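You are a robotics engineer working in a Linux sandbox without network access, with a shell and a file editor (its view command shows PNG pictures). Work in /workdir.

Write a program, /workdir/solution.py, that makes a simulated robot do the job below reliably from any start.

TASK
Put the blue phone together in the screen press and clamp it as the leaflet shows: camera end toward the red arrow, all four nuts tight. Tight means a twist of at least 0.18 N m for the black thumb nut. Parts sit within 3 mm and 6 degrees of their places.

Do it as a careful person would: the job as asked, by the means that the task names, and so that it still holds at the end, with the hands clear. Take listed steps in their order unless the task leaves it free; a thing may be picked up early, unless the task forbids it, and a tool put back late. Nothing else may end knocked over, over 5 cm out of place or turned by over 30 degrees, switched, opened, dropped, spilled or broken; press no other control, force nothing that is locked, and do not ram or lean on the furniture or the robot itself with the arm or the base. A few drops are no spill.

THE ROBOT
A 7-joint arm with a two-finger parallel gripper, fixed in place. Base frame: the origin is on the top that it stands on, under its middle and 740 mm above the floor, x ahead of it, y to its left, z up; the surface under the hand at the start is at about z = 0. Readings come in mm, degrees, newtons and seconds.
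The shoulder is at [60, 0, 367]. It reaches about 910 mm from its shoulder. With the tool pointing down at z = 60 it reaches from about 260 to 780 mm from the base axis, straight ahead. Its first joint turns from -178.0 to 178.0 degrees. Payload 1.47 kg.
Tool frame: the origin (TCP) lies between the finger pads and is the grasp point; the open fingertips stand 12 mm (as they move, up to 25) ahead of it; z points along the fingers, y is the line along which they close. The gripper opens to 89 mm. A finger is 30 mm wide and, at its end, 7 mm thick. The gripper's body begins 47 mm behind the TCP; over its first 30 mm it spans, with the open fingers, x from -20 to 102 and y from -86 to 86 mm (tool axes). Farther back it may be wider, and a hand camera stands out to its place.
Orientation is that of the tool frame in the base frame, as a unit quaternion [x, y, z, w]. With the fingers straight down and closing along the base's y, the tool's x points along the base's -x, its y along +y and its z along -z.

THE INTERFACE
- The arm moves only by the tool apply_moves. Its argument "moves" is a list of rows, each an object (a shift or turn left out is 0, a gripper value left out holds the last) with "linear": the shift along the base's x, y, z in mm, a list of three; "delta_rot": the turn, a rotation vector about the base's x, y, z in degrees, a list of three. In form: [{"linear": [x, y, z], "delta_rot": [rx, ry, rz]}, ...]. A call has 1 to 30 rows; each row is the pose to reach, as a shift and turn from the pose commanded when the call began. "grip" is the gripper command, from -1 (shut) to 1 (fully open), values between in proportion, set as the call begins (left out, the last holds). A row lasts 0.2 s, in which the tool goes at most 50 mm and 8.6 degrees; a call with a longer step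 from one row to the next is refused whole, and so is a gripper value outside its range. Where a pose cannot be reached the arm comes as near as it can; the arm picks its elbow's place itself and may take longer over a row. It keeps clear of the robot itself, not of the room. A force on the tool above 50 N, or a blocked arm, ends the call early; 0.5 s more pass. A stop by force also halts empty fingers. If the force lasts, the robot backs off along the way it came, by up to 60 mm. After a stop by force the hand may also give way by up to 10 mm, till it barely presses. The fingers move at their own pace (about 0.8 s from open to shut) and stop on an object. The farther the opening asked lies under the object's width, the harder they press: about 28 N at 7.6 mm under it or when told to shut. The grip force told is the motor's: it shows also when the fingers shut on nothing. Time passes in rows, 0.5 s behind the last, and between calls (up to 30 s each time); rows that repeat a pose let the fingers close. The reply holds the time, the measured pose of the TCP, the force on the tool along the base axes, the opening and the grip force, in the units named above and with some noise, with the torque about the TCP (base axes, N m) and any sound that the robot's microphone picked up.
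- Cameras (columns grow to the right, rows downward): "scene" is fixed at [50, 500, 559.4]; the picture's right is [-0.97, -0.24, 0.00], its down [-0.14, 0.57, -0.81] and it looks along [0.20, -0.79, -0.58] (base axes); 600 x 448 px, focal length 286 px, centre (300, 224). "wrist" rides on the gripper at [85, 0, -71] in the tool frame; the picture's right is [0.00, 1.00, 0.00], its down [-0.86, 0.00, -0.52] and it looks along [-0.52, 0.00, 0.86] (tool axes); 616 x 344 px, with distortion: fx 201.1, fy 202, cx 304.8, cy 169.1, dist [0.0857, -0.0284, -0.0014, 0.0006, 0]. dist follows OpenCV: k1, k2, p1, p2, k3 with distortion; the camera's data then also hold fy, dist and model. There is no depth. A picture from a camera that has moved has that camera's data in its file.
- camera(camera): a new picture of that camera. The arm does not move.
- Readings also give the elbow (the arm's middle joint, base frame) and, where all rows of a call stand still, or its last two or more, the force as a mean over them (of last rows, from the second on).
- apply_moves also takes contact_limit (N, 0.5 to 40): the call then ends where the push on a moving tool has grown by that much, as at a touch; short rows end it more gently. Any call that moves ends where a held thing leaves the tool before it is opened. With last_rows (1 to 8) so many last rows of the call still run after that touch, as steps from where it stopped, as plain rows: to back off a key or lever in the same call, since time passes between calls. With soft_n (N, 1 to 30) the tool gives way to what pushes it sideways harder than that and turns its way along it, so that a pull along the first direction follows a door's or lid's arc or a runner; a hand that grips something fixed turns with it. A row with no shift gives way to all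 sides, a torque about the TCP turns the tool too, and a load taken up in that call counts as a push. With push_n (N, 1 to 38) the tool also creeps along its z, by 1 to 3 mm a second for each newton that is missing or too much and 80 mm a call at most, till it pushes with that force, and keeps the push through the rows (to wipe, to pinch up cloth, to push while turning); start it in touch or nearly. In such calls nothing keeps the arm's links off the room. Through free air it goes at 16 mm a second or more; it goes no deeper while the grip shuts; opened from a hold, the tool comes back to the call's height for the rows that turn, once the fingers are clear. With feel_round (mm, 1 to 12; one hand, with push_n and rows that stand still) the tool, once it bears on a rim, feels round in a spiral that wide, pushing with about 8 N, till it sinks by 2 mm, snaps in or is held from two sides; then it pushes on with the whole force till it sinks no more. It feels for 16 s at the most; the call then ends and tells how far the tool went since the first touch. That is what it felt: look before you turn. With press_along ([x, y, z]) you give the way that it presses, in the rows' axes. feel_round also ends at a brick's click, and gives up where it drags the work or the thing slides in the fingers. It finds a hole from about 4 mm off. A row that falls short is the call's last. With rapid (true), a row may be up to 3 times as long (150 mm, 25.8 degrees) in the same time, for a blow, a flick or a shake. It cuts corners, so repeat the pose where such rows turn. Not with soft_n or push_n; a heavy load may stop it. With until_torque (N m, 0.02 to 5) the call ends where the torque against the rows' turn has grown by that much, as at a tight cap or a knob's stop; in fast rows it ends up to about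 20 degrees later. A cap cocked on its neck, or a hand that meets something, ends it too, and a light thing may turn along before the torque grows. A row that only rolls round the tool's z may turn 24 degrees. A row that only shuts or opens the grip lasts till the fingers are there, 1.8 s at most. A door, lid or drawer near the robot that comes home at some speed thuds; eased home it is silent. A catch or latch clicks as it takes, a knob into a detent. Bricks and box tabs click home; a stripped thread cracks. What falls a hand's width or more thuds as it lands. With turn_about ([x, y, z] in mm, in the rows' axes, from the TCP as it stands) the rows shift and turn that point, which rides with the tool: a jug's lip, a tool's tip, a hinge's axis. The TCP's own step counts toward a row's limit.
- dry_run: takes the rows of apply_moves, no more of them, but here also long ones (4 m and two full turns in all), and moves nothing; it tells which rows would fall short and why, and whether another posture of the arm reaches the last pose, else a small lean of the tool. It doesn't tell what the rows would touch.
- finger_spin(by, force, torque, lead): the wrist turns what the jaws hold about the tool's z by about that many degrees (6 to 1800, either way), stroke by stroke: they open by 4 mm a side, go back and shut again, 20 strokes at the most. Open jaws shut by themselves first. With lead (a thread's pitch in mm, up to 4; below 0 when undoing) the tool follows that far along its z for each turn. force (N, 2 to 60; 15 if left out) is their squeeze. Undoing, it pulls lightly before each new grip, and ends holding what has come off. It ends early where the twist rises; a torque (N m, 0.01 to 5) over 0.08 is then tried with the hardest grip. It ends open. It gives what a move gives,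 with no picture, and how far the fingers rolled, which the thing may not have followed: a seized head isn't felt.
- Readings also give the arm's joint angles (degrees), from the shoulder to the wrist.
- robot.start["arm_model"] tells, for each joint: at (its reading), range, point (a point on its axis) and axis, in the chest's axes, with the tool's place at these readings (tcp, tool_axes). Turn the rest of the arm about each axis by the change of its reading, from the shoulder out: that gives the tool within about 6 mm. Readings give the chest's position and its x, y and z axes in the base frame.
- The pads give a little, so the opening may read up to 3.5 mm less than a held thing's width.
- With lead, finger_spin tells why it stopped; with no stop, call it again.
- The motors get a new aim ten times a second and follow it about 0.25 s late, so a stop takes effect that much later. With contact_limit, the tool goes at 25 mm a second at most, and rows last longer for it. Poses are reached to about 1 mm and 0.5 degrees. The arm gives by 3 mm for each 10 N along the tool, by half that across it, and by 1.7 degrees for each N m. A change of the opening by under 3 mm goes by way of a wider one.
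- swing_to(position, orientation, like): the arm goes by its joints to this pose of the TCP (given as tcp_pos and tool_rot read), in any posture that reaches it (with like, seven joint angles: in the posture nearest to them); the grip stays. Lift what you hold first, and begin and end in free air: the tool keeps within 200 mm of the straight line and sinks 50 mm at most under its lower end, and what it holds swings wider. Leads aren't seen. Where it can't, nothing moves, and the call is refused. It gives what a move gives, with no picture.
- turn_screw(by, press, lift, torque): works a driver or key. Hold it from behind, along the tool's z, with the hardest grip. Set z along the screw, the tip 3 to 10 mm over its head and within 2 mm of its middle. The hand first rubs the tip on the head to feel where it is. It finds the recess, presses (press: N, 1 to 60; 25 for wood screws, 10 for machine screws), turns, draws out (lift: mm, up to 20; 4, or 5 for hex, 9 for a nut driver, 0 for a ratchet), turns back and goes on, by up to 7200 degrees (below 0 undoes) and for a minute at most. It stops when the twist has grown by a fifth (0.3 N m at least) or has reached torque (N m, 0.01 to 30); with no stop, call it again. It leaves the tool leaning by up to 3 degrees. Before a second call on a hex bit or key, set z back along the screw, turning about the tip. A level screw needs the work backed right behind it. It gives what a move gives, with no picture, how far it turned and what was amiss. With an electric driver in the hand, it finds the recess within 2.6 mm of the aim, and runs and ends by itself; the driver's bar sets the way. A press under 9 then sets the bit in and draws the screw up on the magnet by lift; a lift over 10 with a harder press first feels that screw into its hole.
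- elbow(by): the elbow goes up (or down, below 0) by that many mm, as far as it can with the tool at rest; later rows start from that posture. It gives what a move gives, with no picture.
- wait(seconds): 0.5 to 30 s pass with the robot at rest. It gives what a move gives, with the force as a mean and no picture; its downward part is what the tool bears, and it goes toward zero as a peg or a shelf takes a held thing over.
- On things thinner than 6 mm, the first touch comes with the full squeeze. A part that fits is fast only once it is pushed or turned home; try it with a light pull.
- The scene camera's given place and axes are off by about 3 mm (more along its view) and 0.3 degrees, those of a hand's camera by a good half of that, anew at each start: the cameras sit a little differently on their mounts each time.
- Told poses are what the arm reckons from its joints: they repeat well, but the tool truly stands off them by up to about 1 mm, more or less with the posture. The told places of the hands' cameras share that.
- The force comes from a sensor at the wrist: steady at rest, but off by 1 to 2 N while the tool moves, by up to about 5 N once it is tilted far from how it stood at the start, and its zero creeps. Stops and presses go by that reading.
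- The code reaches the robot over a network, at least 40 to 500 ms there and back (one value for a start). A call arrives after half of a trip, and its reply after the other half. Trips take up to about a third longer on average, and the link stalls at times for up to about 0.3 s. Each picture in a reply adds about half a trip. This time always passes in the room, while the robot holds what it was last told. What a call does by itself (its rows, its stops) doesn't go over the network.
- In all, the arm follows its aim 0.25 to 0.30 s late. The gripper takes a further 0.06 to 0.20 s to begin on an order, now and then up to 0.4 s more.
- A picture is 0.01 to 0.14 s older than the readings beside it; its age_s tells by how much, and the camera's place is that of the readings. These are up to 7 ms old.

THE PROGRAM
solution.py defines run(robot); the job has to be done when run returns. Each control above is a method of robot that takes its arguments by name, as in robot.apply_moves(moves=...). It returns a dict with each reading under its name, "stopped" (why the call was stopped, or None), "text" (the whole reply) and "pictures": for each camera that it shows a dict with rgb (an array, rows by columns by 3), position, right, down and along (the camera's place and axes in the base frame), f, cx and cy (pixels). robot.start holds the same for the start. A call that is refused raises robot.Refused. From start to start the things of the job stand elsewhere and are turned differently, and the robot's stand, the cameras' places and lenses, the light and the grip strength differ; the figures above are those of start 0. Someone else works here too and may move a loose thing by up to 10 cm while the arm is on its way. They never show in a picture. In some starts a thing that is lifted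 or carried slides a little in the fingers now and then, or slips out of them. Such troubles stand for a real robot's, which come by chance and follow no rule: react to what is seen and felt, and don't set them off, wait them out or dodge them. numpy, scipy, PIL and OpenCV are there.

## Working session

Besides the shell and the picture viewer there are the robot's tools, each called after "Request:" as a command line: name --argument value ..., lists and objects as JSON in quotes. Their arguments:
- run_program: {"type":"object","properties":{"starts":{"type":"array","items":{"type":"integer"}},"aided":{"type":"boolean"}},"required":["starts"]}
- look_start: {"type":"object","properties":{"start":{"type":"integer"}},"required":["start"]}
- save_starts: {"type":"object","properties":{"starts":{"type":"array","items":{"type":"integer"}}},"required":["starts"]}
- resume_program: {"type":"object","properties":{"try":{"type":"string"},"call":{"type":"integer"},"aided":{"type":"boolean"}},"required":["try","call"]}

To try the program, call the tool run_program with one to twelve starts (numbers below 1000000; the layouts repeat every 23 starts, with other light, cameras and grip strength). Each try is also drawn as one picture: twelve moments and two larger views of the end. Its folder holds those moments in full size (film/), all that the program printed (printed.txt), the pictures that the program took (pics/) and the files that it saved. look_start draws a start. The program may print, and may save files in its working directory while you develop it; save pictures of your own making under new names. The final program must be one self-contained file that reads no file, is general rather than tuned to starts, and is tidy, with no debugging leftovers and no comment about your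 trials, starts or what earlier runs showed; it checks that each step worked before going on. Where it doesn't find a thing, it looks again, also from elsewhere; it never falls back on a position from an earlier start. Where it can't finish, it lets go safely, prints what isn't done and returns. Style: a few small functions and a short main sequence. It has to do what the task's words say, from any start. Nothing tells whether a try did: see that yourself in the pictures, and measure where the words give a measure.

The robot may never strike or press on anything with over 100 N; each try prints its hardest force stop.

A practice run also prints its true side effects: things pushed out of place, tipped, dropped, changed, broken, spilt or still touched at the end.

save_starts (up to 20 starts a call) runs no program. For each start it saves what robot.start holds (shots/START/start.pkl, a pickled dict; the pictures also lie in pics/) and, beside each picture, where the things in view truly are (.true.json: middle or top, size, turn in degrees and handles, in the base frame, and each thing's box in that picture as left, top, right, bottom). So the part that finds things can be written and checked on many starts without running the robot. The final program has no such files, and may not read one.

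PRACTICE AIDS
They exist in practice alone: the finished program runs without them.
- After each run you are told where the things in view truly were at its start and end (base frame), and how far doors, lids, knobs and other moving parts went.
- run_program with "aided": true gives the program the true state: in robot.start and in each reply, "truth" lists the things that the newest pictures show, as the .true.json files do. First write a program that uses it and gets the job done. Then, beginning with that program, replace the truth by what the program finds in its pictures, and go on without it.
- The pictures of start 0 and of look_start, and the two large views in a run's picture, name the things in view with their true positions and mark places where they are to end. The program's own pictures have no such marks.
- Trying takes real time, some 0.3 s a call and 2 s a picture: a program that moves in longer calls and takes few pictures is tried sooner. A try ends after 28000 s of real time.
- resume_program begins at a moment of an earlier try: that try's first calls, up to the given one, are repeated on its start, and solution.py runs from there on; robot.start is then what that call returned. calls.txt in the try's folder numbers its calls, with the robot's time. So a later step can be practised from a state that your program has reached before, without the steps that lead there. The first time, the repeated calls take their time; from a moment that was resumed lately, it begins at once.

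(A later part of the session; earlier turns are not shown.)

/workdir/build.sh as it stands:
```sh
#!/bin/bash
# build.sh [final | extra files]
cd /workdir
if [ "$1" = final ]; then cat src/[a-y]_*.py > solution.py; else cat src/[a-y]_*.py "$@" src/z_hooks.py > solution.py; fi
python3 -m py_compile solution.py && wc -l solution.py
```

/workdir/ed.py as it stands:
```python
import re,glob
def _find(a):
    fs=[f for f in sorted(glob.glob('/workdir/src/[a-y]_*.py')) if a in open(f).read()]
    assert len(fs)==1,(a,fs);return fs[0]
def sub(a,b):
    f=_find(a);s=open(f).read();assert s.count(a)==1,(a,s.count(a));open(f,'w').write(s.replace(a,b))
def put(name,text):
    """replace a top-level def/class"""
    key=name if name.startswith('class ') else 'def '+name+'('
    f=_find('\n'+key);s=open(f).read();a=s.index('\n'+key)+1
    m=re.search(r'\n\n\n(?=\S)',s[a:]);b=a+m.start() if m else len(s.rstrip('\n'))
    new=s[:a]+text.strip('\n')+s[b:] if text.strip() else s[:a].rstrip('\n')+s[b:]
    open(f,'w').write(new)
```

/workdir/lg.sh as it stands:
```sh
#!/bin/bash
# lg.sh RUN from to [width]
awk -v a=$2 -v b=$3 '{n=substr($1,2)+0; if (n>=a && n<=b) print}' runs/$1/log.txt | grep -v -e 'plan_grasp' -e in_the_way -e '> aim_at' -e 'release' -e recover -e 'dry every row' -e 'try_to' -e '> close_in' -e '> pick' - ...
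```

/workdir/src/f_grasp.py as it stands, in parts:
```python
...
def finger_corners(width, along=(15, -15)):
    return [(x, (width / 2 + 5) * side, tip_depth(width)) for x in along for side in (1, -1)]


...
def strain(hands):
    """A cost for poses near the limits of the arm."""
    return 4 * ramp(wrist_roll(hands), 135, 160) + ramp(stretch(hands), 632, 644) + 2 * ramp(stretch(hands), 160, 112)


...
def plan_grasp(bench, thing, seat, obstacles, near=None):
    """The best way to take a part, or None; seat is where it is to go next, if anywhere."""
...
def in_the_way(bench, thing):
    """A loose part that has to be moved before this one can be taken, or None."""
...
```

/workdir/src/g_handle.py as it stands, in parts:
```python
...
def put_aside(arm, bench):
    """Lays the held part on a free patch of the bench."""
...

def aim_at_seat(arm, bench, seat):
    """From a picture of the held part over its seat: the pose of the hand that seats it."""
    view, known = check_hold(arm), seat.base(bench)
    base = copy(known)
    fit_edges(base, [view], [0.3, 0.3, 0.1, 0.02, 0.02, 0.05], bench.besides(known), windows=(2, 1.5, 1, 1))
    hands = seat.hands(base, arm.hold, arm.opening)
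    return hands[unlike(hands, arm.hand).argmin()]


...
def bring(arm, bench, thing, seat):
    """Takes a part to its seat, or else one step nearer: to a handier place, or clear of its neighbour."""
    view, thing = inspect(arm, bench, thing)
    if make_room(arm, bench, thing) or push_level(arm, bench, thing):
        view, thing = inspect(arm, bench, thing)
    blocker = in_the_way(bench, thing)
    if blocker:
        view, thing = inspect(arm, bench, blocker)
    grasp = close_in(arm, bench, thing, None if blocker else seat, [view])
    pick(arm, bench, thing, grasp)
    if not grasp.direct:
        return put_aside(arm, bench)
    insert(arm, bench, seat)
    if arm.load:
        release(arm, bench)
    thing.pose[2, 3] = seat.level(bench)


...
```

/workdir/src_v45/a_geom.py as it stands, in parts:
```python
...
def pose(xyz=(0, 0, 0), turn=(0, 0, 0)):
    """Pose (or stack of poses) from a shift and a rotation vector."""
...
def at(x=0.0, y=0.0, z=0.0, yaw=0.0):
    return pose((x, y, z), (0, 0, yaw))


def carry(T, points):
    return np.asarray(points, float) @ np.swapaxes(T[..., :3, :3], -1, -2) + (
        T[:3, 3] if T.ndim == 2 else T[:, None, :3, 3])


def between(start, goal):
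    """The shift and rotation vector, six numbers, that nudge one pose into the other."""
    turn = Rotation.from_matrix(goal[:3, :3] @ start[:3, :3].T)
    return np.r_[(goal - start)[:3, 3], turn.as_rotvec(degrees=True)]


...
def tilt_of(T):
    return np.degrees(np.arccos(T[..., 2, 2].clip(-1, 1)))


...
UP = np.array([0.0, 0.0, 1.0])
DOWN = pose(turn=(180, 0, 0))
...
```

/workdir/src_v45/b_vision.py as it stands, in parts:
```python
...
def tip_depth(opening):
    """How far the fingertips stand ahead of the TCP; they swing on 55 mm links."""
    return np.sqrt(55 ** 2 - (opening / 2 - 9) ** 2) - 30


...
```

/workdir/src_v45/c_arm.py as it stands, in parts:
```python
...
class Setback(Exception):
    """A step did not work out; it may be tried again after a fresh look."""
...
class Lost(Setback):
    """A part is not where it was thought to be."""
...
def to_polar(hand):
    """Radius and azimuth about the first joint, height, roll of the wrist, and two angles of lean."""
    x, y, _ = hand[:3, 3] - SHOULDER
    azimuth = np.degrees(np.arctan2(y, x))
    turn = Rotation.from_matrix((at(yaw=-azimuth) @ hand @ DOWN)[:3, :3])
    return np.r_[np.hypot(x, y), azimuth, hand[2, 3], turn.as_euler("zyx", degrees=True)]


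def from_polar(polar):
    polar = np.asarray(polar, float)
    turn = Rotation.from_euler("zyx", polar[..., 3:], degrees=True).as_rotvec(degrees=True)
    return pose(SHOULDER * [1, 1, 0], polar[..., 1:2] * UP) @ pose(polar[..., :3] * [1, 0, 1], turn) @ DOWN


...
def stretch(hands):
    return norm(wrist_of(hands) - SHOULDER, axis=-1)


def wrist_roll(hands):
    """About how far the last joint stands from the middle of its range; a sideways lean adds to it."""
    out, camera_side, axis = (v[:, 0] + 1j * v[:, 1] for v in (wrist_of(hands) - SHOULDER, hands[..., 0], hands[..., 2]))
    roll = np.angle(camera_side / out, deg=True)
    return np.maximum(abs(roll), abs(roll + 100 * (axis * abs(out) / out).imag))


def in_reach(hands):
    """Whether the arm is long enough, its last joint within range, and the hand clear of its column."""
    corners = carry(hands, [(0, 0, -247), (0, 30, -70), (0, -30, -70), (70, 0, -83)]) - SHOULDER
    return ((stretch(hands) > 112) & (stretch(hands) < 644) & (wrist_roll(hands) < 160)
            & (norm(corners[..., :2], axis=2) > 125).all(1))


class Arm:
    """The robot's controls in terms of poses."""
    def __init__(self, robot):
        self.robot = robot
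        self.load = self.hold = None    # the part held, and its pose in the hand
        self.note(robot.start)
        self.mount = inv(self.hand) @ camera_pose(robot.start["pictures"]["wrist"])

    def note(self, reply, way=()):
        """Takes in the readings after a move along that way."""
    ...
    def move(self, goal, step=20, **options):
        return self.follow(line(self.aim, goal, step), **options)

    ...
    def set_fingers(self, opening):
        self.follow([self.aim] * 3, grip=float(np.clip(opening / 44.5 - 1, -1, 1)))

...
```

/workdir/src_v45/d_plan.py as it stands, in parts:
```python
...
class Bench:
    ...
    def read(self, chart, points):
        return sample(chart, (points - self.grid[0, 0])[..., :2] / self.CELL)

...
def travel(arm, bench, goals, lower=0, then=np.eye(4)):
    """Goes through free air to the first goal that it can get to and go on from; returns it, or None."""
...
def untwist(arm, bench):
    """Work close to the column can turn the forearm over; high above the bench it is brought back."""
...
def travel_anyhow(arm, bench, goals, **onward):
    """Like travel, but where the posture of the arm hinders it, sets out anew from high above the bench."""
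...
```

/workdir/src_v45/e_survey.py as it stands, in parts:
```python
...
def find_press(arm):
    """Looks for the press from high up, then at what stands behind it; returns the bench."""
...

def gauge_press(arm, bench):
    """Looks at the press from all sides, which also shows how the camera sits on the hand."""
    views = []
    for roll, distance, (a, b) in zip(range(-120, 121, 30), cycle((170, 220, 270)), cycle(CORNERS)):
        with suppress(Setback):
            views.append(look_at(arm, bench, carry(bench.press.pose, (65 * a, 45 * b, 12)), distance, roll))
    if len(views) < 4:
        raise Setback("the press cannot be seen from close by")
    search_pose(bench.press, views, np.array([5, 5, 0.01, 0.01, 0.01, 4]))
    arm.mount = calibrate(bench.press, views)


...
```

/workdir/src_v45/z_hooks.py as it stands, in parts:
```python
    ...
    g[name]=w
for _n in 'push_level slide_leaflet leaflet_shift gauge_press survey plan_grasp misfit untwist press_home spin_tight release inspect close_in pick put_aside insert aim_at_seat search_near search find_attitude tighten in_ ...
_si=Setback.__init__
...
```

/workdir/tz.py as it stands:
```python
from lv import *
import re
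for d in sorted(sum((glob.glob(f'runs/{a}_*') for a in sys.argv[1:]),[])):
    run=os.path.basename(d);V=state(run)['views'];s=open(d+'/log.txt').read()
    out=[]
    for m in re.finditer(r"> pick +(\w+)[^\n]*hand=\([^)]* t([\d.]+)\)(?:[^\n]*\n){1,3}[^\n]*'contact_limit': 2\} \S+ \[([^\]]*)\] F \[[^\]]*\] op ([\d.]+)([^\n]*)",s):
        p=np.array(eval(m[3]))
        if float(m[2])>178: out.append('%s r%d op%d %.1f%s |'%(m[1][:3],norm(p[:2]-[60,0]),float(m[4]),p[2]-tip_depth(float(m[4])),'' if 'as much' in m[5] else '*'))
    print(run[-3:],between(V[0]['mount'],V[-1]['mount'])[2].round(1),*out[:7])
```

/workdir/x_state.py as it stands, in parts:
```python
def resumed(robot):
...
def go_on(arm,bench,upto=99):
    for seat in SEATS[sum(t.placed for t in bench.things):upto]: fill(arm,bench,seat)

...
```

```bash
cd /workdir && cat > e1.py <<'E'
from ed import *
sub('''def aim_at_seat(''','''def drag_nearer(arm, bench, thing):
    """Draws a part that lies too far out for a grasp inward under the shut fingertips; returns whether it did."""
    top = at(*thing.pose[:2, 3], carry(thing.pose, thing.kind.shape.rim)[:, 2].max()) @ DOWN
    if stretch(top) < 620 or plan_grasp(bench, thing, None, bench.fixed):
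        return False
    radius, azimuth, height, *_ = to_polar(top)
    starts = from_polar([(radius, azimuth, 0, roll, lean, 0) for lean in range(-10, -60, -10) for roll in (0, 90, -90)])
    tips = carry(starts, finger_corners(0))
    lowest = np.take_along_axis(tips, np.argsort(tips[..., 2:], 1)[:, :2], 1).mean(1)
    starts = pose(top[:3, 3] + 8 * UP - lowest) @ starts
    arm.set_fingers(0)
    start = travel(arm, bench, starts[in_reach(starts) & (strain(starts) < 0.3)], lower=12)
    if start is None:
        return False
    arm.move(at(z=-height - 10) @ start, step=1.2, contact_limit=2.5)
    arm.move(pose(carry(at(yaw=azimuth), (-45, 0, 0))) @ arm.aim, step=3, push_n=4, press_along=[0, 0, -1])
    arm.move(at(z=25) @ arm.aim)
    return True


def aim_at_seat(''')
sub('''    blocker = in_the_way(bench, thing)
''','''    if drag_nearer(arm, bench, thing):
        raise Lost(thing, "has been drawn nearer")
    blocker = in_the_way(bench, thing)
''')
E
python3 e1.py; sed -i "s/for _n in 'push_level/for _n in 'drag_nearer feel_height push_level/" src/z_hooks.py
cat > x_t.py <<'E'

def run(robot):
    go_on(*resumed(robot),8)
E
python3 mkres.py 045_start314 357 && ./build.sh x_state.py x_t.py; sed -n 355,360p runs/045_start314/calls.txt | cut -c1-120
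```

```text
view 357 None
2003 solution.py
355 691.9 s apply_moves
356 694.0 s apply_moves
357 694.2 s camera
358 699.2 s dry_run
359 701.0 s apply_moves
360 701.3 s camera
```

Request:
resume_program --try "045_start314" --call 357

```text
start 314: the program ran to its end; ended at 941 s after 137 calls; force stops 0; side effects: none; picture: runs/046_start314/film.png
truly, at the start (base frame, mm): cream corner block middle [218.0, 344.0, 11.0], turned 150.0 degrees; cream corner block middle [242.0, 410.0, 11.0], turned 147.0 degrees; cream corner block middle [272.0, 349.0, 11.0], turned 97.0 degrees; cream corner block middle [175.0, 399.0, 11.0], turned 99.0 degrees; red press pad middle [387.0, 99.0, 4.0], turned 145.0 degrees; red press pad middle [221.0, 219.0, 4.0], turned 110.0 degrees; blue phone body middle [539.0, 132.0, 4.0], turned -159.0 degrees; small main board middle [693.0, 392.0, 10.0], turned -10.0 degrees; slim black battery middle [615.0, 370.0, 11.0], turned -11.0 degrees; white touch screen middle [704.0, 214.0, 10.0], turned 93.0 degrees; clear press plate middle [448.0, 350.0, 16.0], turned -1.0 degrees; yellow buffer middle [315.0, 393.0, 5.0], turned -4.0 degrees; yellow buffer middle [338.0, 435.0, 5.0], turned 34.0 degrees; black thumb nut middle [682.0, 309.0, 7.0], turned -8.0 degrees; black thumb nut middle [639.0, 206.0, 7.0], turned -88.0 degrees; black thumb nut middle [626.0, 433.0, 7.0], turned 24.0 degrees
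truly, at the end (base frame, mm): cream corner block middle [514.0, 267.0, 23.0], turned 0.0 degrees; cream corner block middle [396.0, 212.0, 23.0], turned 180.0 degrees; cream corner block middle [514.0, 213.0, 23.0], turned -90.0 degrees; cream corner block middle [396.0, 268.0, 23.0], turned 90.0 degrees; red press pad middle [455.0, 241.0, 16.0], turned 0.0 degrees; red press pad middle [221.0, 219.0, 4.0], turned 110.0 degrees; blue phone body middle [455.0, 240.0, 24.0], turned 0.0 degrees; small main board middle [495.0, 240.0, 24.0], turned 0.0 degrees; slim black battery middle [441.0, 240.0, 24.0], turned 0.0 degrees; white touch screen middle [704.0, 214.0, 10.0], turned 93.0 degrees; clear press plate middle [448.0, 350.0, 16.0], turned -1.0 degrees; black thumb nut middle [682.0, 309.0, 7.0], turned -8.0 degrees; black thumb nut middle [639.0, 206.0, 7.0], turned -88.0 degrees; press leaflet middle [455.0, 584.0, 133.0], turned 0.0 degrees; white charging lead middle [905.0, 206.0, 2.0]; ticketed purple phone middle [892.0, 438.0, 25.0], turned 0.0 degrees
[367] the main board has been drawn nearer
[401] the fingers missed the main board
[417] the main board slipped out of the fingers
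calls 494 pics 24 cpu 33 wall 506
```

```bash
cd /workdir && ./lg.sh 046_start314 357 420 200 | grep -v "leaflet\|look\|push_level" | head -70
```

```text
[359] mv 4 {} 696.6 [709.3,420.7,75.8] F [0.0,-0.7,-0.6] op 88.8 0.1 j57 7 -32 M 0.01 
[360] < inspect [ board(748.4,471.3,0.0 y-13.7 t0.0)s0.85] board(748.4,471.3,0.0 y-13.7 t0.0)s0.85
[360] > drag_nearer board(748.4,471.3,0.0 y-13.7 t0.0)s0.85 
[361] mv 3 {'grip': -1.0} 702.2 [709.4,420.4,75.0] F [-0.1,-0.5,-1.0] op 0.0 22.3 j57 7 -32 M 0.01 
[363] mv 15 {} 706.4 [738.3,464.5,84.5] F [-0.8,-0.6,-1.8] op 0.0 22.8 j57 -12 -81 M -0.02 
[364] mv 3 {'cl': 6} 709.2 [738.9,464.7,35.4] F [-0.5,-0.3,-1.9] op 0.0 22.7 j57 -12 -82 M -0.03 
[365] mv 13 {'cl': 2.5} 712.4 [739.2,464.7,27.6] F [-0.4,-0.6,-0.1] op 0.0 22.6 j57 -12 -82 M 0.03 row 12: touch
[366] mv 16 {'push_n': 4,'press_along': [0,0,-1]} 716.6 [703.9,441.1,27.0] F [0.5,0.1,3.7] op 0.0 22.8 j57 -13 -77 M -0.02 
[367] mv 2 {} 717.9 [701.5,439.0,45.5] F [-0.6,-0.6,-1.8] op 0.0 22.5 j57 -14 -77 M -0.01 
[367] < drag_nearer True board(748.4,471.3,0.0 y-13.7 t0.0)s0.85
[367] > search_near main board [748.4 471.3 0. ] [(495.2,239.5,21.5 y-0.5 t0.0) (495.2,239.5,25.5 y-0.5 t0.0)] 
[369] mv 13 {} 721.8 [682.8,501.6,149.2] F [-0.3,-0.7,-1.1] op 0.0 23.0 j57 1 -46 M 0.0 
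[373] mv 11 {} 728.2 [604.8,372.6,160.4] F [-0.3,-0.3,-0.8] op 88.8 0.1 j57 9 -6 M 0.0 
[376] mv 8 {} 731.4 [756.0,397.7,144.1] F [-0.2,-0.3,-0.4] op 88.8 0.0 j57 7 9 M 0.01 
[379] mv 6 {} 735.1 [725.4,444.1,93.3] F [-0.5,-0.4,-0.6] op 88.8 0.1 j57 9 7 M -0.01 
[382] mv 10 {} 738.8 [632.6,455.9,108.3] F [0.0,-0.3,-0.6] op 88.8 0.1 j57 7 -26 M 0.0 
[383] mv 2 {'cl': 6} 740.9 [632.4,456.6,78.1] F [0.1,-0.6,-0.7] op 88.8 0.1 j57 7 -26 M 0.01 
[386] mv 9 {} 744.4 [640.1,363.1,79.8] F [0.3,-0.4,-0.6] op 88.8 0.1 j57 13 0 M 0.01 
[387] < find_attitude board(712.3,446.5,0.2 y-14.5 t0.5)s0.81
[387] < search_near None
[389] mv 7 {} 751.1 [670.9,399.6,76.0] F [-0.3,-0.9,-0.4] op 88.8 0.0 j57 10 -22 M 0.01 
[390] < inspect [ board(712.2,447.0,0.0 y-14.3 t0.0)s0.85] board(712.2,447.0,0.0 y-14.4 t0.0)s0.85
[390] > drag_nearer board(712.2,447.0,0.0 y-14.3 t0.0)s0.85 
[390] < drag_nearer False board(712.2,447.0,0.0 y-14.3 t0.0)s0.85
[391] mv 3 {'grip': -0.19} 756.7 [670.8,399.5,75.8] F [0.0,-0.6,-0.8] op 35.5 0.0 j57 10 -21 M 0.01 
[393] mv 26 {} 763.1 [700.7,409.0,92.0] F [-0.4,-1.1,-2.0] op 35.5 0.1 j57 50 98 M -0.02 
[394] mv 2 {'cl': 6} 765.1 [700.8,409.1,61.2] F [-0.1,-0.8,-2.0] op 35.5 0.1 j57 51 97 M -0.01 
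[395] < close_in {hand=(705.2,426.9,31.4 y-104.5 t148.0) width=24 opening=36 direct=False cost=10.25} board(712.4,447.0,0.3 y-14.5 t0.0)s0.85
[396] mv 12 {'cl': 4} 769.3 [705.2,427.5,32.0] F [-0.1,-0.8,-1.9] op 35.5 0.1 j57 49 101 M -0.01 
[397] mv 7 {'cl': 2} 772.0 [705.7,427.8,30.6] F [-0.6,-0.6,-0.4] op 35.5 0.0 j57 49 101 M -0.04 row 7: touch
[398] mv 1 {} 773.0 [706.0,427.1,30.5] F [-1.0,-1.1,1.7] op 35.5 0.0 j57 49 101 M -0.05 
[399] mv 3 {'grip': -0.53} 774.8 [706.2,426.7,29.6] F [-0.2,-1.8,1.0] op 35.1 23.0 j57 49 101 M 0.0 
[400] mv 3 {'grip': -0.19} 776.8 [706.1,426.6,29.5] F [1.4,-1.6,0.4] op 35.9 0.4 j57 49 101 M 0.0 
[401] mv 2 {} 778.1 [699.5,408.7,60.4] F [0.2,-0.8,-1.6] op 35.9 0.0 j57 51 97 M 0.02 
[401] ! pick Setback('the fingers missed the main board')
[403] mv 22 {} 784.0 [649.2,426.6,87.7] F [-0.1,-0.7,-0.8] op 35.9 0.1 j57 10 19 M 0.01 
[404] mv 1 {'cl': 6} 785.5 [649.9,426.2,72.7] F [0.1,-0.5,-0.7] op 35.9 0.1 j57 11 19 M 0.0 
[406] < inspect [ board(710.5,446.8,0.0 y-18.2 t0.0)s0.87] board(710.5,446.9,0.0 y-18.1 t0.0)s0.87
[406] > drag_nearer board(710.5,446.8,0.0 y-18.2 t0.0)s0.87 
[406] < drag_nearer False board(710.5,446.8,0.0 y-18.2 t0.0)s0.87
[407] mv 3 {'grip': -0.19} 793.0 [649.6,426.2,72.6] F [-0.2,-0.7,-0.9] op 35.5 0.1 j57 10 19 M 0.01 
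[409] mv 15 {} 797.1 [699.1,419.0,75.7] F [-0.4,-0.9,-1.5] op 35.5 0.1 j57 5 -53 M -0.02 
[410] mv 1 {'cl': 6} 798.5 [698.8,419.1,61.1] F [0.0,-1.1,-1.6] op 35.5 0.2 j57 4 -53 M 0.01 
[411] < close_in {hand=(704.2,434.5,31.0 y71.8 t152.0) width=24 opening=36 direct=False cost=11.50} board(710.4,446.8,0.0 y-18.2 t0.0)s0.87
[412] mv 12 {'cl': 4} 802.6 [703.6,434.4,30.7] F [-0.2,-0.8,-1.2] op 35.5 0.1 j57 4 -53 M 0.0 
[413] mv 7 {'cl': 2} 804.2 [704.4,434.4,30.4] F [-0.9,-0.8,-0.4] op 35.5 0.1 j57 4 -53 M -0.03 row 4: touch
[414] mv 1 {} 805.3 [704.1,434.5,30.3] F [-0.3,-0.7,0.8] op 35.5 0.1 j57 4 -53 M -0.02 
[415] mv 3 {'grip': -0.53} 807.5 [705.6,434.8,31.4] F [-0.8,-1.4,2.3] op 24.1 8.1 j57 4 -52 M -0.01 
[416] mv 3 {'cl': 12} 808.9 [704.0,434.1,42.3] F [-0.2,-0.9,-1.7] op 24.1 0.0 j57 4 -52 M -0.01 
[417] mv 3 {'grip': -0.46} 810.3 [704.1,434.0,42.3] F [-0.4,-0.9,-1.5] op 24.1 0.0 j57 4 -52 M -0.02 
[417] ! pick Lost('the main board slipped out of the fingers')
[417] > search_near main board [711.7 446.4 4.7] [(495.2,239.5,21.5 y-0.5 t0.0) (495.2,239.5,25.5 y-0.5 t0.0)] 
[419] mv 13 {} 814.4 [687.0,497.1,152.0] F [-0.7,-0.6,-1.0] op 24.1 0.0 j57 2 4 M -0.01 
```

```bash
cd /workdir && cat > e1.py <<'E'
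from ed import *
put('drag_nearer','''def drag_nearer(arm, bench, thing):
    """Draws a part that lies too far out for a grasp inward under the shut fingertips; returns whether it did."""
    rim = carry(thing.pose, thing.kind.shape.rim)
    top = at(*thing.pose[:2, 3], rim[:, 2].max()) @ DOWN
    if stretch(top) < 635:
        return False
    radius, azimuth, height, *_ = to_polar(top)
    grasp = plan_grasp(bench, thing, None, bench.fixed)
    if grasp and (height > 6.5 or tilt_of(grasp.hand) > 160):    # a leaning hand gets little hold on a thin part
        return False
    starts = from_polar([(radius, azimuth, 0, roll, lean, 0) for lean in range(-10, -60, -10) for roll in (90, -90, 0)])
    tips = carry(starts, finger_corners(0))
    lowest = np.take_along_axis(tips, np.argsort(tips[..., 2:], 1)[:, :2], 1).mean(1)
    starts = pose(top[:3, 3] + 8 * UP - lowest) @ starts
    arm.set_fingers(0)
    start = travel(arm, bench, starts[in_reach(starts) & (strain(starts) < 0.3)], lower=12)
    if start is None:
        return False
    way = min((carry(at(yaw=azimuth + aside), (-45, 0, 0)) for aside in (0, 20, -20, 40, -40)),
              key=lambda way: bench.read(bench.heights, np.r_[rim + way / 2, rim + way]).sum())
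    arm.move(at(z=-height - 10) @ start, step=1.2, contact_limit=2.5)
    arm.move(pose(way) @ arm.aim, step=3, push_n=4, press_along=[0, 0, -1])
    arm.move(at(z=25) @ arm.aim)
    thing.pose = pose(way) @ thing.pose
    return True
''')
sub('''    if drag_nearer(arm, bench, thing):
        raise Lost(thing, "has been drawn nearer")
''','''    if drag_nearer(arm, bench, thing):
        return
''')
sub('''    if not grasp.direct:
        return put_aside(arm, bench)
''','''    if not grasp.direct:
        put_aside(arm, bench)
        return
''')
sub('''def gauge_press(''','''def feel_height(arm, bench):
    """Touches the press with shut fingers, which shows how far off the readings of height are."""
    hands = bench.press.pose @ pose((12 + tip_depth(0)) * UP, np.outer([90, -90, 0, 180], UP)) @ DOWN
    arm.set_fingers(0)
    above = travel_anyhow(arm, bench, at(z=90) @ hands[np.argsort(wrist_roll(hands))], lower=90)
    if above is not None:
        level = at(z=-90) @ above
        if arm.move(at(z=5) @ level, contact_limit=6) and not arm.move(at(z=-8) @ level, step=0.6, contact_limit=2):
            print('touch', (arm.hand - level)[:3, 3].round(2), arm.force, arm.stopped, int(stretch(level)), np.round(arm.joints))
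        arm.move(above)


def gauge_press(''')
E
python3 e1.py
cat > x_t.py <<'E'

def run(robot):
    np.set_printoptions(precision=2)
    arm=Arm(robot);m=arm.mount
    bench=find_press(arm)
    feel_height(arm,bench)
    feel_height(arm,bench)
    gauge_press(arm,bench)
    feel_height(arm,bench)
    print('mount',between(m,arm.mount),bench.press.pose[:3,3])
E
./build.sh x_t.py
```

```text
2012 solution.py
```

Request:
run_program --starts '[315,300,303,306,309,312,318]' --aided true

```text
start 315: the program ran to its end; ended at 126 s after 76 calls; force stops 0; side effects: none; picture: runs/047_start315/film.png
truly, at the start (base frame, mm): cream corner block middle [371.0, -187.0, 11.0], turned 47.0 degrees; cream corner block middle [382.0, 99.0, 11.0], turned -117.0 degrees; cream corner block middle [303.0, 99.0, 11.0], turned -56.0 degrees; cream corner block middle [456.0, 232.0, 11.0], turned 85.0 degrees; red press pad middle [370.0, -18.0, 4.0], turned 45.0 degrees; red press pad middle [248.0, 6.0, 4.0], turned 67.0 degrees; blue phone body middle [637.0, -264.0, 4.0], turned 41.0 degrees; small main board middle [749.0, -216.0, 11.0], turned -41.0 degrees; slim black battery middle [698.0, -151.0, 11.0], turned -11.0 degrees; white touch screen middle [670.0, -330.0, 10.0], turned 45.0 degrees; clear press plate middle [537.0, 0.0, 16.0], turned -46.0 degrees; yellow buffer middle [441.0, 86.0, 5.0], turned 60.0 degrees; yellow buffer middle [568.0, -237.0, 5.0], turned -175.0 degrees; yellow buffer middle [352.0, 136.0, 5.0], turned -40.0 degrees; yellow buffer middle [493.0, 145.0, 5.0], turned -29.0 degrees; black thumb nut middle [478.0, -262.0, 7.0], turned -167.0 degrees
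truly, at the end (base frame, mm): cream corner block middle [371.0, -187.0, 11.0], turned 47.0 degrees; cream corner block middle [382.0, 99.0, 11.0], turned -117.0 degrees; cream corner block middle [303.0, 99.0, 11.0], turned -56.0 degrees; cream corner block middle [456.0, 232.0, 11.0], turned 85.0 degrees; red press pad middle [370.0, -18.0, 4.0], turned 45.0 degrees; red press pad middle [248.0, 6.0, 4.0], turned 67.0 degrees; blue phone body middle [637.0, -264.0, 4.0], turned 41.0 degrees; small main board middle [749.0, -216.0, 11.0], turned -41.0 degrees; slim black battery middle [698.0, -151.0, 11.0], turned -11.0 degrees; white touch screen middle [670.0, -330.0, 10.0], turned 45.0 degrees; clear press plate middle [537.0, 0.0, 16.0], turned -46.0 degrees; yellow buffer middle [441.0, 86.0, 5.0], turned 60.0 degrees; yellow buffer middle [568.0, -237.0, 5.0], turned -175.0 degrees; yellow buffer middle [493.0, 145.0, 5.0], turned -29.0 degrees; black thumb nut middle [478.0, -262.0, 7.0], turned -167.0 degrees; black thumb nut middle [874.0, -135.0, 7.0], turned -13.0 degrees
touch [-0.19 -0.04  3.64] [-0.1  0.1  0.1] stopped in row 5: the force on the tool changed by as much as was asked; the commanded pose now lies on the row's line, as far along as the tool got 390 [ 140.  -56. -147.   94.  139.  -43. -122.]
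touch [ 0.11 -0.34  3.74] [0.1 0.2 0.4] stopped in row 5: the force on the tool changed by as much as was asked; the commanded pose now lies on the row's line, as far along as the tool got 390 [ 144.  -54. -153.   93.  146.  -42. -128.]
touch [ 0.19 -0.   -2.36] [-0.2  0.5  0.4] stopped in row 16: the force on the tool changed by as much as was asked; the commanded pose now lies on the row's line, as far along as the tool got 389 [-25.  33.   5. 130.  -8.  18.  32.]
mount [-0.91  0.49 -3.77  0.01  0.52  0.02] [ 491.3  -149.09   -0.  ]
calls 76 pics 18 cpu 6 wall 80

start 300: the program ran to its end; ended at 138 s after 77 calls; force stops 0; side effects: none; picture: runs/047_start300/film.png
truly, at the start (base frame, mm): cream corner block middle [269.0, -227.0, 11.0], turned 143.0 degrees; cream corner block middle [215.0, -218.0, 11.0], turned 5.0 degrees; cream corner block middle [481.0, -146.0, 11.0], turned -124.0 degrees; cream corner block middle [409.0, -175.0, 11.0], turned 133.0 degrees; red press pad middle [45.0, -247.0, 4.0], turned 65.0 degrees; red press pad middle [284.0, -124.0, 4.0], turned 15.0 degrees; blue phone body middle [5.0, -459.0, 4.0], turned 118.0 degrees; small main board middle [309.0, -632.0, 11.0], turned -107.0 degrees; slim black battery middle [351.0, -557.0, 8.0], turned -91.0 degrees; white touch screen middle [113.0, -675.0, 7.0], turned -4.0 degrees; clear press plate middle [335.0, -410.0, 16.0], turned -90.0 degrees; yellow buffer middle [142.0, -177.0, 5.0], turned -117.0 degrees; yellow buffer middle [324.0, -220.0, 5.0], turned -152.0 degrees; yellow buffer middle [99.0, -364.0, 5.0], turned -67.0 degrees; black thumb nut middle [119.0, -480.0, 7.0], turned -169.0 degrees; black thumb nut middle [448.0,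 -707.0, 7.0], turned 81.0 degrees
truly, at the end (base frame, mm): cream corner block middle [269.0, -227.0, 11.0], turned 143.0 degrees; cream corner block middle [481.0, -146.0, 11.0], turned -124.0 degrees; cream corner block middle [409.0, -175.0, 11.0], turned 133.0 degrees; red press pad middle [45.0, -247.0, 4.0], turned 65.0 degrees; red press pad middle [284.0, -124.0, 4.0], turned 15.0 degrees; blue phone body middle [5.0, -459.0, 4.0], turned 118.0 degrees; small main board middle [309.0, -632.0, 11.0], turned -107.0 degrees; slim black battery middle [351.0, -557.0, 8.0], turned -91.0 degrees; white touch screen middle [113.0, -675.0, 7.0], turned -4.0 degrees; clear press plate middle [335.0, -410.0, 16.0], turned -90.0 degrees; yellow buffer middle [384.0, -126.0, 5.0], turned -41.0 degrees; yellow buffer middle [324.0, -220.0, 5.0], turned -152.0 degrees; yellow buffer middle [99.0, -364.0, 5.0], turned -67.0 degrees; black thumb nut middle [119.0, -480.0, 7.0], turned -169.0 degrees; black thumb nut middle [448.0, -707.0, 7.0], turned 81.0 degrees; black thumb nut middle [187.0, -570.0, 7.0], turned -62.0 degrees
touch [-0.2  -0.2   0.34] [0.  0.1 0.4] stopped in row 11: the force on the tool changed by as much as was asked; the commanded pose now lies on the row's line, as far along as the tool got 359 [  87.  -51. -148.  103.  138.  -38. -126.]
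touch [ 0.1  -0.2   0.44] [0.  0.  0.2] stopped in row 10: the force on the tool changed by as much as was asked; the commanded pose now lies on the row's line, as far along as the tool got 359 [  88.  -51. -150.  103.  140.  -38. -128.]
touch [ 0.77 -0.5   0.64] [-0.3 -0.2  0.4] stopped in row 11: the force on the tool changed by as much as was asked; the commanded pose now lies on the row's line, as far along as the tool got 360 [-78.  30.   5. 136.  -8.  14.  23.]
mount [ 0.34  1.26 -0.08 -0.04  0.19 -0.03] [ 191.53 -405.41   -0.  ]
calls 77 pics 18 cpu 6 wall 82

start 303: the program ran to its end; ended at 131 s after 75 calls; force stops 0; side effects: none; picture: runs/047_start303/film.png
truly, at the start (base frame, mm): cream corner block middle [318.0, 41.0, 11.0], turned -70.0 degrees; cream corner block middle [379.0, 137.0, 11.0], turned 174.0 degrees; cream corner block middle [388.0, 316.0, 11.0], turned -90.0 degrees; cream corner block middle [334.0, 266.0, 11.0], turned 109.0 degrees; red press pad middle [281.0, -168.0, 4.0], turned 86.0 degrees; red press pad middle [191.0, 102.0, 4.0], turned -135.0 degrees; blue phone body middle [511.0, -204.0, 4.0], turned -141.0 degrees; small main board middle [684.0, -161.0, 12.0], turned -45.0 degrees; slim black battery middle [656.0, -87.0, 8.0], turned -64.0 degrees; white touch screen middle [600.0, -268.0, 10.0], turned 45.0 degrees; clear press plate middle [519.0, 20.0, 16.0], turned -39.0 degrees; yellow buffer middle [340.0, 168.0, 5.0], turned 144.0 degrees; yellow buffer middle [344.0, 88.0, 5.0], turned -10.0 degrees; yellow buffer middle [253.0, 187.0, 5.0], turned 158.0 degrees; yellow buffer middle [383.0, 67.0, 5.0], turned -7.0 degrees; black thumb nut middle [786.0, -95.0, 7.0],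 turned -136.0 degrees
truly, at the end (base frame, mm): cream corner block middle [318.0, 41.0, 11.0], turned -70.0 degrees; cream corner block middle [379.0, 137.0, 11.0], turned 174.0 degrees; cream corner block middle [388.0, 316.0, 11.0], turned -90.0 degrees; cream corner block middle [334.0, 266.0, 11.0], turned 109.0 degrees; red press pad middle [281.0, -168.0, 4.0], turned 86.0 degrees; red press pad middle [191.0, 102.0, 4.0], turned -135.0 degrees; blue phone body middle [511.0, -204.0, 4.0], turned -141.0 degrees; small main board middle [684.0, -161.0, 12.0], turned -45.0 degrees; slim black battery middle [656.0, -87.0, 8.0], turned -64.0 degrees; white touch screen middle [600.0, -268.0, 10.0], turned 45.0 degrees; clear press plate middle [519.0, 20.0, 16.0], turned -39.0 degrees; yellow buffer middle [340.0, 168.0, 5.0], turned 144.0 degrees; yellow buffer middle [344.0, 88.0, 5.0], turned -10.0 degrees; yellow buffer middle [383.0, 67.0, 5.0], turned -7.0 degrees; black thumb nut middle [786.0, -95.0, 7.0], turned -136.0 degrees; black thumb nut middle [842.0, -76.0, 7.0], turned 37.0 degrees
touch [-0.09  0.13  0.04] [-0.1 -0.3  0.6] stopped in row 11: the force on the tool changed by as much as was asked; the commanded pose now lies on the row's line, as far along as the tool got 305 [ 145.  -44. -147.  119.  133.  -31. -103.]
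touch [ 0.11 -0.07  0.04] [ 0.  -0.4  0.8] stopped in row 11: the force on the tool changed by as much as was asked; the commanded pose now lies on the row's line, as far along as the tool got 305 [ 145.  -43. -148.  119.  134.  -31. -104.]
touch [-0.25 -0.05  0.04] [ 0.  -0.3  0.2] stopped in row 10: the force on the tool changed by as much as was asked; the commanded pose now lies on the row's line, as far along as the tool got 305 [-16.  25.   2. 147.  -6.   8.  37.]
mount [ 0.77 -0.76 -1.13 -0.1  -0.02  0.08] [420.44 -81.06  -0.  ]
calls 75 pics 18 cpu 6 wall 81

start 306: the program ran to its end; ended at 114 s after 68 calls; force stops 0; side effects: none; picture: runs/047_start306/film.png
truly, at the start (base frame, mm): cream corner block middle [354.0, 164.0, 11.0], turned 130.0 degrees; cream corner block middle [336.0, 115.0, 11.0], turned 130.0 degrees; cream corner block middle [400.0, 145.0, 11.0], turned 40.0 degrees; cream corner block middle [370.0, 313.0, 11.0], turned -67.0 degrees; red press pad middle [266.0, -158.0, 4.0], turned -153.0 degrees; red press pad middle [263.0, 6.0, 4.0], turned 60.0 degrees; blue phone body middle [569.0, -197.0, 4.0], turned -141.0 degrees; small main board middle [714.0, -176.0, 8.0], turned -25.0 degrees; slim black battery middle [630.0, -95.0, 11.0], turned -47.0 degrees; white touch screen middle [599.0, -260.0, 10.0], turned 45.0 degrees; clear press plate middle [527.0, 18.0, 16.0], turned -45.0 degrees; yellow buffer middle [600.0, 55.0, 5.0], turned 119.0 degrees; yellow buffer middle [479.0, -191.0, 5.0], turned 178.0 degrees; yellow buffer middle [368.0, 45.0, 5.0], turned 39.0 degrees; black thumb nut middle [667.0, -30.0, 7.0], turned -38.0 degrees; black thumb nut middle [822.0, -77.0, 7.0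], turned -146.0 degrees
truly, at the end (base frame, mm): cream corner block middle [354.0, 164.0, 11.0], turned 130.0 degrees; cream corner block middle [336.0, 115.0, 11.0], turned 130.0 degrees; cream corner block middle [400.0, 145.0, 11.0], turned 40.0 degrees; cream corner block middle [370.0, 313.0, 11.0], turned -67.0 degrees; red press pad middle [266.0, -158.0, 4.0], turned -153.0 degrees; red press pad middle [263.0, 6.0, 4.0], turned 60.0 degrees; blue phone body middle [569.0, -197.0, 4.0], turned -141.0 degrees; small main board middle [714.0, -176.0, 8.0], turned -25.0 degrees; slim black battery middle [630.0, -95.0, 11.0], turned -47.0 degrees; white touch screen middle [599.0, -260.0, 10.0], turned 45.0 degrees; clear press plate middle [527.0, 18.0, 16.0], turned -45.0 degrees; yellow buffer middle [600.0, 55.0, 5.0], turned 119.0 degrees; yellow buffer middle [479.0, -191.0, 5.0], turned 178.0 degrees; yellow buffer middle [368.0, 45.0, 5.0], turned 39.0 degrees; black thumb nut middle [667.0, -30.0, 7.0], turned -38.0 degrees; press leaflet middle [664.0, 162.0, 133.0], turned -45.0 degrees
touch [-0.17 -0.22  0.34] [-0.7  0.2  0.4] stopped in row 11: the force on the tool changed by as much as was asked; the commanded pose now lies on the row's line, as far along as the tool got 305 [-31.  26.  12. 146. -31.  10.  56.]
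touch [0.33 0.08 0.54] [ 0.2 -0.3  0.7] stopped in row 10: the force on the tool changed by as much as was asked; the commanded pose now lies on the row's line, as far along as the tool got 305 [-31.  26.  12. 146. -31.  10.  55.]
touch [-0.03 -0.14  0.54] [-0.4 -0.5  0.6] stopped in row 10: the force on the tool changed by as much as was asked; the commanded pose now lies on the row's line, as far along as the tool got 305 [ -5.  25.  -5. 147.  13.   8.  23.]
mount [-0.06  0.22  1.43  0.22 -0.06 -0.07] [421.23 -81.16  -0.  ]
calls 68 pics 18 cpu 6 wall 70

start 309: the program ran to its end; ended at 108 s after 69 calls; force stops 0; side effects: none; picture: runs/047_start309/film.png
truly, at the start (base frame, mm): cream corner block middle [386.0, -209.0, 11.0], turned 112.0 degrees; cream corner block middle [206.0, -131.0, 11.0], turned 57.0 degrees; cream corner block middle [370.0, 355.0, 11.0], turned -168.0 degrees; cream corner block middle [363.0, 234.0, 11.0], turned 76.0 degrees; red press pad middle [309.0, 14.0, 4.0], turned 45.0 degrees; red press pad middle [216.0, 113.0, 4.0], turned -119.0 degrees; blue phone body middle [502.0, -239.0, 4.0], turned 43.0 degrees; small main board middle [699.0, -116.0, 4.0], turned -39.0 degrees; slim black battery middle [593.0, -151.0, 2.0], turned -53.0 degrees; white touch screen middle [612.0, -252.0, 10.0], turned 43.0 degrees; clear press plate middle [497.0, 22.0, 16.0], turned -51.0 degrees; yellow buffer middle [545.0, 102.0, 5.0], turned -150.0 degrees; yellow buffer middle [399.0, 141.0, 5.0], turned -26.0 degrees; yellow buffer middle [377.0, 99.0, 5.0], turned -19.0 degrees; yellow buffer middle [325.0, 261.0, 5.0], turned -56.0 degrees; black thumb nut middle [641.0, -37.0, 7.0], turned -102.0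 degrees
truly, at the end (base frame, mm): cream corner block middle [386.0, -209.0, 11.0], turned 112.0 degrees; cream corner block middle [206.0, -131.0, 11.0], turned 57.0 degrees; cream corner block middle [370.0, 355.0, 11.0], turned -168.0 degrees; cream corner block middle [363.0, 234.0, 11.0], turned 76.0 degrees; red press pad middle [309.0, 14.0, 4.0], turned 45.0 degrees; red press pad middle [216.0, 113.0, 4.0], turned -119.0 degrees; blue phone body middle [502.0, -239.0, 4.0], turned 43.0 degrees; small main board middle [699.0, -116.0, 4.0], turned -39.0 degrees; slim black battery middle [593.0, -151.0, 2.0], turned -53.0 degrees; white touch screen middle [612.0, -252.0, 10.0], turned 43.0 degrees; clear press plate middle [497.0, 22.0, 16.0], turned -51.0 degrees; yellow buffer middle [545.0, 102.0, 5.0], turned -150.0 degrees; yellow buffer middle [399.0, 141.0, 5.0], turned -26.0 degrees; yellow buffer middle [377.0, 99.0, 5.0], turned -19.0 degrees; yellow buffer middle [325.0, 261.0, 5.0], turned -56.0 degrees; black thumb nut middle [641.0, -37.0, 7.0], turned -102.0 degrees
touch [-0.27 -0.51  0.14] [-0.6  0.3  0.6] stopped in row 11: the force on the tool changed by as much as was asked; the commanded pose now lies on the row's line, as far along as the tool got 305 [-23.  25.   6. 147. -18.   8.  46.]
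touch [-0.17  0.69  0.14] [-0.4 -0.3  0.6] stopped in row 11: the force on the tool changed by as much as was asked; the commanded pose now lies on the row's line, as far along as the tool got 305 [-22.  25.   6. 147. -17.   8.  45.]
touch [ 0.12 -0.16  0.24] [-0.4  0.   0.4] stopped in row 10: the force on the tool changed by as much as was asked; the commanded pose now lies on the row's line, as far along as the tool got 305 [  3.  26. -11. 146.  27.  10.  12.]
mount [ 1.73 -0.97 -2.68  0.08  0.04  0.05] [420.88 -81.54  -0.  ]
calls 69 pics 18 cpu 6 wall 70

start 312: the program ran to its end; ended at 121 s after 75 calls; force stops 0; side effects: none; picture: runs/047_start312/film.png
truly, at the start (base frame, mm): cream corner block middle [345.0, 7.0, 11.0], turned 35.0 degrees; cream corner block middle [308.0, 63.0, 11.0], turned 88.0 degrees; cream corner block middle [428.0, 126.0, 11.0], turned 127.0 degrees; cream corner block middle [428.0, 47.0, 11.0], turned -165.0 degrees; red press pad middle [295.0, -232.0, 4.0], turned 111.0 degrees; red press pad middle [207.0, -2.0, 4.0], turned -140.0 degrees; blue phone body middle [461.0, -315.0, 4.0], turned -143.0 degrees; small main board middle [721.0, -243.0, 7.0], turned -55.0 degrees; slim black battery middle [628.0, -163.0, 11.0], turned -38.0 degrees; white touch screen middle [574.0, -384.0, 9.0], turned 44.0 degrees; clear press plate middle [527.0, -53.0, 16.0], turned -45.0 degrees; yellow buffer middle [428.0, 188.0, 5.0], turned 111.0 degrees; yellow buffer middle [429.0, -256.0, 5.0], turned 3.0 degrees; yellow buffer middle [326.0, -72.0, 5.0], turned -79.0 degrees; yellow buffer middle [294.0, 137.0, 5.0], turned -175.0 degrees; black thumb nut middle [661.0, -103.0, 7.0], turned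 -45.0 degrees
truly, at the end (base frame, mm): cream corner block middle [345.0, 7.0, 11.0], turned 35.0 degrees; cream corner block middle [308.0, 63.0, 11.0], turned 88.0 degrees; cream corner block middle [428.0, 126.0, 11.0], turned 127.0 degrees; cream corner block middle [428.0, 47.0, 11.0], turned -165.0 degrees; red press pad middle [295.0, -232.0, 4.0], turned 111.0 degrees; red press pad middle [207.0, -2.0, 4.0], turned -140.0 degrees; blue phone body middle [461.0, -315.0, 4.0], turned -143.0 degrees; small main board middle [721.0, -243.0, 7.0], turned -55.0 degrees; slim black battery middle [628.0, -163.0, 11.0], turned -38.0 degrees; white touch screen middle [574.0, -384.0, 9.0], turned 44.0 degrees; clear press plate middle [527.0, -53.0, 16.0], turned -45.0 degrees; yellow buffer middle [428.0, 188.0, 5.0], turned 111.0 degrees; yellow buffer middle [429.0, -256.0, 5.0], turned 3.0 degrees; yellow buffer middle [326.0, -72.0, 5.0], turned -79.0 degrees; black thumb nut middle [661.0, -103.0, 7.0], turned -45.0 degrees; black thumb nut middle [696.0, -138.0, 7.0], turned -45.0 degrees
touch [-0.4  -0.34  0.44] [-0.5  0.   0. ] stopped in row 11: the force on the tool changed by as much as was asked; the commanded pose now lies on the row's line, as far along as the tool got 327 [ 138.  -46. -151.  112.  140.  -33. -120.]
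touch [-0.4   0.16  0.54] [0.  0.2 0.7] stopped in row 10: the force on the tool changed by as much as was asked; the commanded pose now lies on the row's line, as far along as the tool got 327 [ 137.  -46. -150.  113.  139.  -32. -120.]
touch [ 0.54  0.85 -0.06] [-0.4  0.2  0.3] stopped in row 11: the force on the tool changed by as much as was asked; the commanded pose now lies on the row's line, as far along as the tool got 326 [-30.  27.   5. 143. -13.  11.  32.]
mount [-1.12  0.09  1.18  0.17 -0.19 -0.22] [ 420.86 -151.55   -0.  ]
calls 75 pics 18 cpu 6 wall 77

start 318: the program ran to its end; ended at 127 s after 74 calls; force stops 0; side effects: none; picture: runs/047_start318/film.png
truly, at the start (base frame, mm): cream corner block middle [402.0, 293.0, 11.0], turned 14.0 degrees; cream corner block middle [296.0, 210.0, 11.0], turned -175.0 degrees; cream corner block middle [319.0, 155.0, 11.0], turned -125.0 degrees; cream corner block middle [153.0, -87.0, 11.0], turned -75.0 degrees; red press pad middle [284.0, 24.0, 4.0], turned 51.0 degrees; red press pad middle [209.0, 62.0, 4.0], turned 47.0 degrees; blue phone body middle [364.0, -270.0, 4.0], turned -36.0 degrees; small main board middle [645.0, -179.0, 11.0], turned -55.0 degrees; slim black battery middle [577.0, -145.0, 11.0], turned -46.0 degrees; white touch screen middle [561.0, -307.0, 10.0], turned 45.0 degrees; clear press plate middle [465.0, -12.0, 16.0], turned -49.0 degrees; yellow buffer middle [513.0, 67.0, 5.0], turned 69.0 degrees; yellow buffer middle [263.0, 289.0, 5.0], turned 133.0 degrees; black thumb nut middle [630.0, -66.0, 7.0], turned -31.0 degrees; black thumb nut middle [672.0, -113.0, 7.0], turned -170.0 degrees; black thumb nut middle [501.0, -219.0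, 7.0], turned 169.0 degrees
truly, at the end (base frame, mm): cream corner block middle [402.0, 293.0, 11.0], turned 14.0 degrees; cream corner block middle [296.0, 210.0, 11.0], turned -175.0 degrees; cream corner block middle [319.0, 155.0, 11.0], turned -125.0 degrees; cream corner block middle [153.0, -87.0, 11.0], turned -75.0 degrees; red press pad middle [284.0, 24.0, 4.0], turned 51.0 degrees; red press pad middle [209.0, 62.0, 4.0], turned 47.0 degrees; blue phone body middle [364.0, -270.0, 4.0], turned -36.0 degrees; small main board middle [645.0, -179.0, 11.0], turned -55.0 degrees; slim black battery middle [577.0, -145.0, 11.0], turned -46.0 degrees; white touch screen middle [561.0, -307.0, 10.0], turned 45.0 degrees; clear press plate middle [465.0, -12.0, 16.0], turned -49.0 degrees; yellow buffer middle [223.0, -81.0, 5.0], turned 34.0 degrees; yellow buffer middle [513.0, 67.0, 5.0], turned 69.0 degrees; black thumb nut middle [630.0, -66.0, 7.0], turned -31.0 degrees; black thumb nut middle [672.0, -113.0, 7.0], turned -170.0 degrees; black thumb nut middle [501.0, -219.0, 7.0], turned 169.0 degrees
touch [-0.19 -0.28 -0.26] [0.3 0.  0.8] stopped in row 12: the force on the tool changed by as much as was asked; the commanded pose now lies on the row's line, as far along as the tool got 282 [ 142.  -39. -153.  124.  139.  -26. -113.]
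touch [ 0.41  0.02 -0.16] [ 0.  -0.3  0.7] stopped in row 11: the force on the tool changed by as much as was asked; the commanded pose now lies on the row's line, as far along as the tool got 282 [ 140.  -40. -149.  125.  133.  -28. -107.]
touch [0.55 0.33 0.24] [0.  0.3 0.6] stopped in row 11: the force on the tool changed by as much as was asked; the commanded pose now lies on the row's line, as far along as the tool got 282 [  2.  24. -14. 150.  40.   8.  -5.]
mount [ 2.38 -0.23 -1.79 -0.   -0.15  0.02] [ 385.25 -116.02   -0.  ]
calls 74 pics 18 cpu 6 wall 78
```

```bash
cd /workdir && sed -i 's/out\[:7\]/out[:int(os.environ.get("N",7))]/' tz.py && N=30 python3 tz.py 045 | grep "^315"; python3 tz.py 045 044 | cut -c1-170
```

```text
315 -4.5 bat r690 op58 4.2 | bat r676 op74 -2.7 | boa r565 op35 -1.4* | boa r564 op38 -2.1* | boa r389 op37 -1.1 | scr r705 op68 4.4 | scr r706 op63 -1.3 | scr r709 op68 3.0 |
300 -0.1 boa r558 op36 1.5 |
301 -2.7 boa r404 op35 1.9 | scr r606 op68 0.8 |
302 2.3 bat r351 op57 0.2 |
303 -1.3
304 -3.6 bat r627 op74 -0.0 | boa r586 op36 1.1 | scr r420 op68 0.4 |
305 2.4 bat r638 op58 0.9 | scr r450 op68 0.8 |
306 1.3 boa r555 op36 1.3 |
307 -1.3 bat r530 op58 0.7 |
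308 0.2 bat r609 op74 -0.0 |
309 -2.6 bat r554 op73 0.3 | boa r645 op35 1.7 |
310 2.3 bat r554 op58 -0.1 | boa r699 op36 1.1 |
311 0.8 boa r543 op35 1.4 |
312 1.2 boa r500 op35 2.1 |
313 2.0
314 -0.8
315 -4.5 bat r690 op58 4.2 | bat r676 op74 -2.7 | boa r565 op35 -1.4* | boa r564 op38 -2.1* | boa r389 op37 -1.1 | scr r705 op68 4.4 | scr r706 op63 -1.3 |
316 2.7 bat r605 op74 1.3 |
317 2.4 boa r548 op35 1.5 | boa r545 op38 1.6 |
318 -2.0 boa r483 op36 2.2 |
319 -1.6 boa r551 op36 1.6 |
320 1.7 boa r568 op35 1.8 |
321 -0.4 bat r560 op58 0.2 | boa r706 op38 10.9 |
322 1.2 bat r645 op73 1.1 | boa r558 op35 2.0 |
325 0.3
```

```bash
cd /workdir && cat > e1.py <<'E'
from ed import *
put('feel_height','''def feel_height(arm, bench):
    """Touches the press with shut fingers, which shows how far off the readings of height are."""
    hands = bench.press.pose @ pose((12 + tip_depth(0)) * UP, np.outer([90, -90, 0, 180], UP)) @ DOWN
    untwist(arm, bench)
    arm.set_fingers(0)
    above = travel_anyhow(arm, bench, at(z=110) @ hands[np.argsort(wrist_roll(hands))], lower=110)
    if above is None:
        raise Setback("the press is out of reach")
    level = at(z=-110) @ above
    if arm.move(at(z=7) @ level, contact_limit=6) and not arm.move(at(z=-7) @ level, step=0.6, contact_limit=2):
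        arm.height_error += (arm.hand - level)[2, 3] - 0.2
    arm.move(above)


''')
sub('''        self.note(robot.start)
''','''        self.height_error = 0           # by how much the hand reads higher than it is
        self.note(robot.start)
''')
E
python3 e1.py; grep -n "class View" -A32 src/b_vision.py | head -60
```

```text
43:class View:
44-    """A picture with its camera's pose, which is hand @ mount."""
45-
46-    def __init__(self, picture, hand, mount, opening=None):
47-        self.rgb, self.hand, self.mount = np.asarray(picture["rgb"], "f4"), hand, mount
48-        self.focal = np.array([picture["f"], picture.get("fy", picture["f"])])
49-        self.centre = np.array([picture["cx"], picture["cy"]]) - 0.5
50-        self.lens = picture.get("dist", [0] * 5)
51-        self.clear = np.zeros(self.rgb.shape[:2], "f4")
52-        self.clear[2:-2, 2:-2] = 1
53-        if opening is not None:
54-            self._blank_gripper(opening)
55-
56-    def _blank_gripper(self, opening):
57-        parts = [[(15.5, -0.6, 7.6, 0.6), (15.5, -0.6, 7.6, -18)],
58-                 [(15.5, -0.6, 12, -15), (15.5, -0.6, 12, -38)],
59-                 [(16, -0.6, 18, -37), (16, -0.6, 22, -50)],
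60-                 [(12, -3, 20, -42), (12, -12, 60, -72)]]
61-        for part, side in product(parts, (1, -1)):
62-            corners = [(s * x, side * (opening / 2 + y), tip_depth(opening) + z)
63-                       for x, *span, z in part for y in span for s in (1, -1)]
64-            hull = cv2.convexHull(self.project(corners, self.hand).round().astype("i4"))
65-            cv2.fillConvexPoly(self.clear, hull, 0)
66-        self.clear[int(self.project((22, 0, -45), self.hand)[1]):] = 0
67-
68-    @property
69-    def pose(self):
70-        return self.hand @ self.mount
71-
72-    @property
73-    def eye(self):
74-        return self.pose[:3, 3]
75-
```

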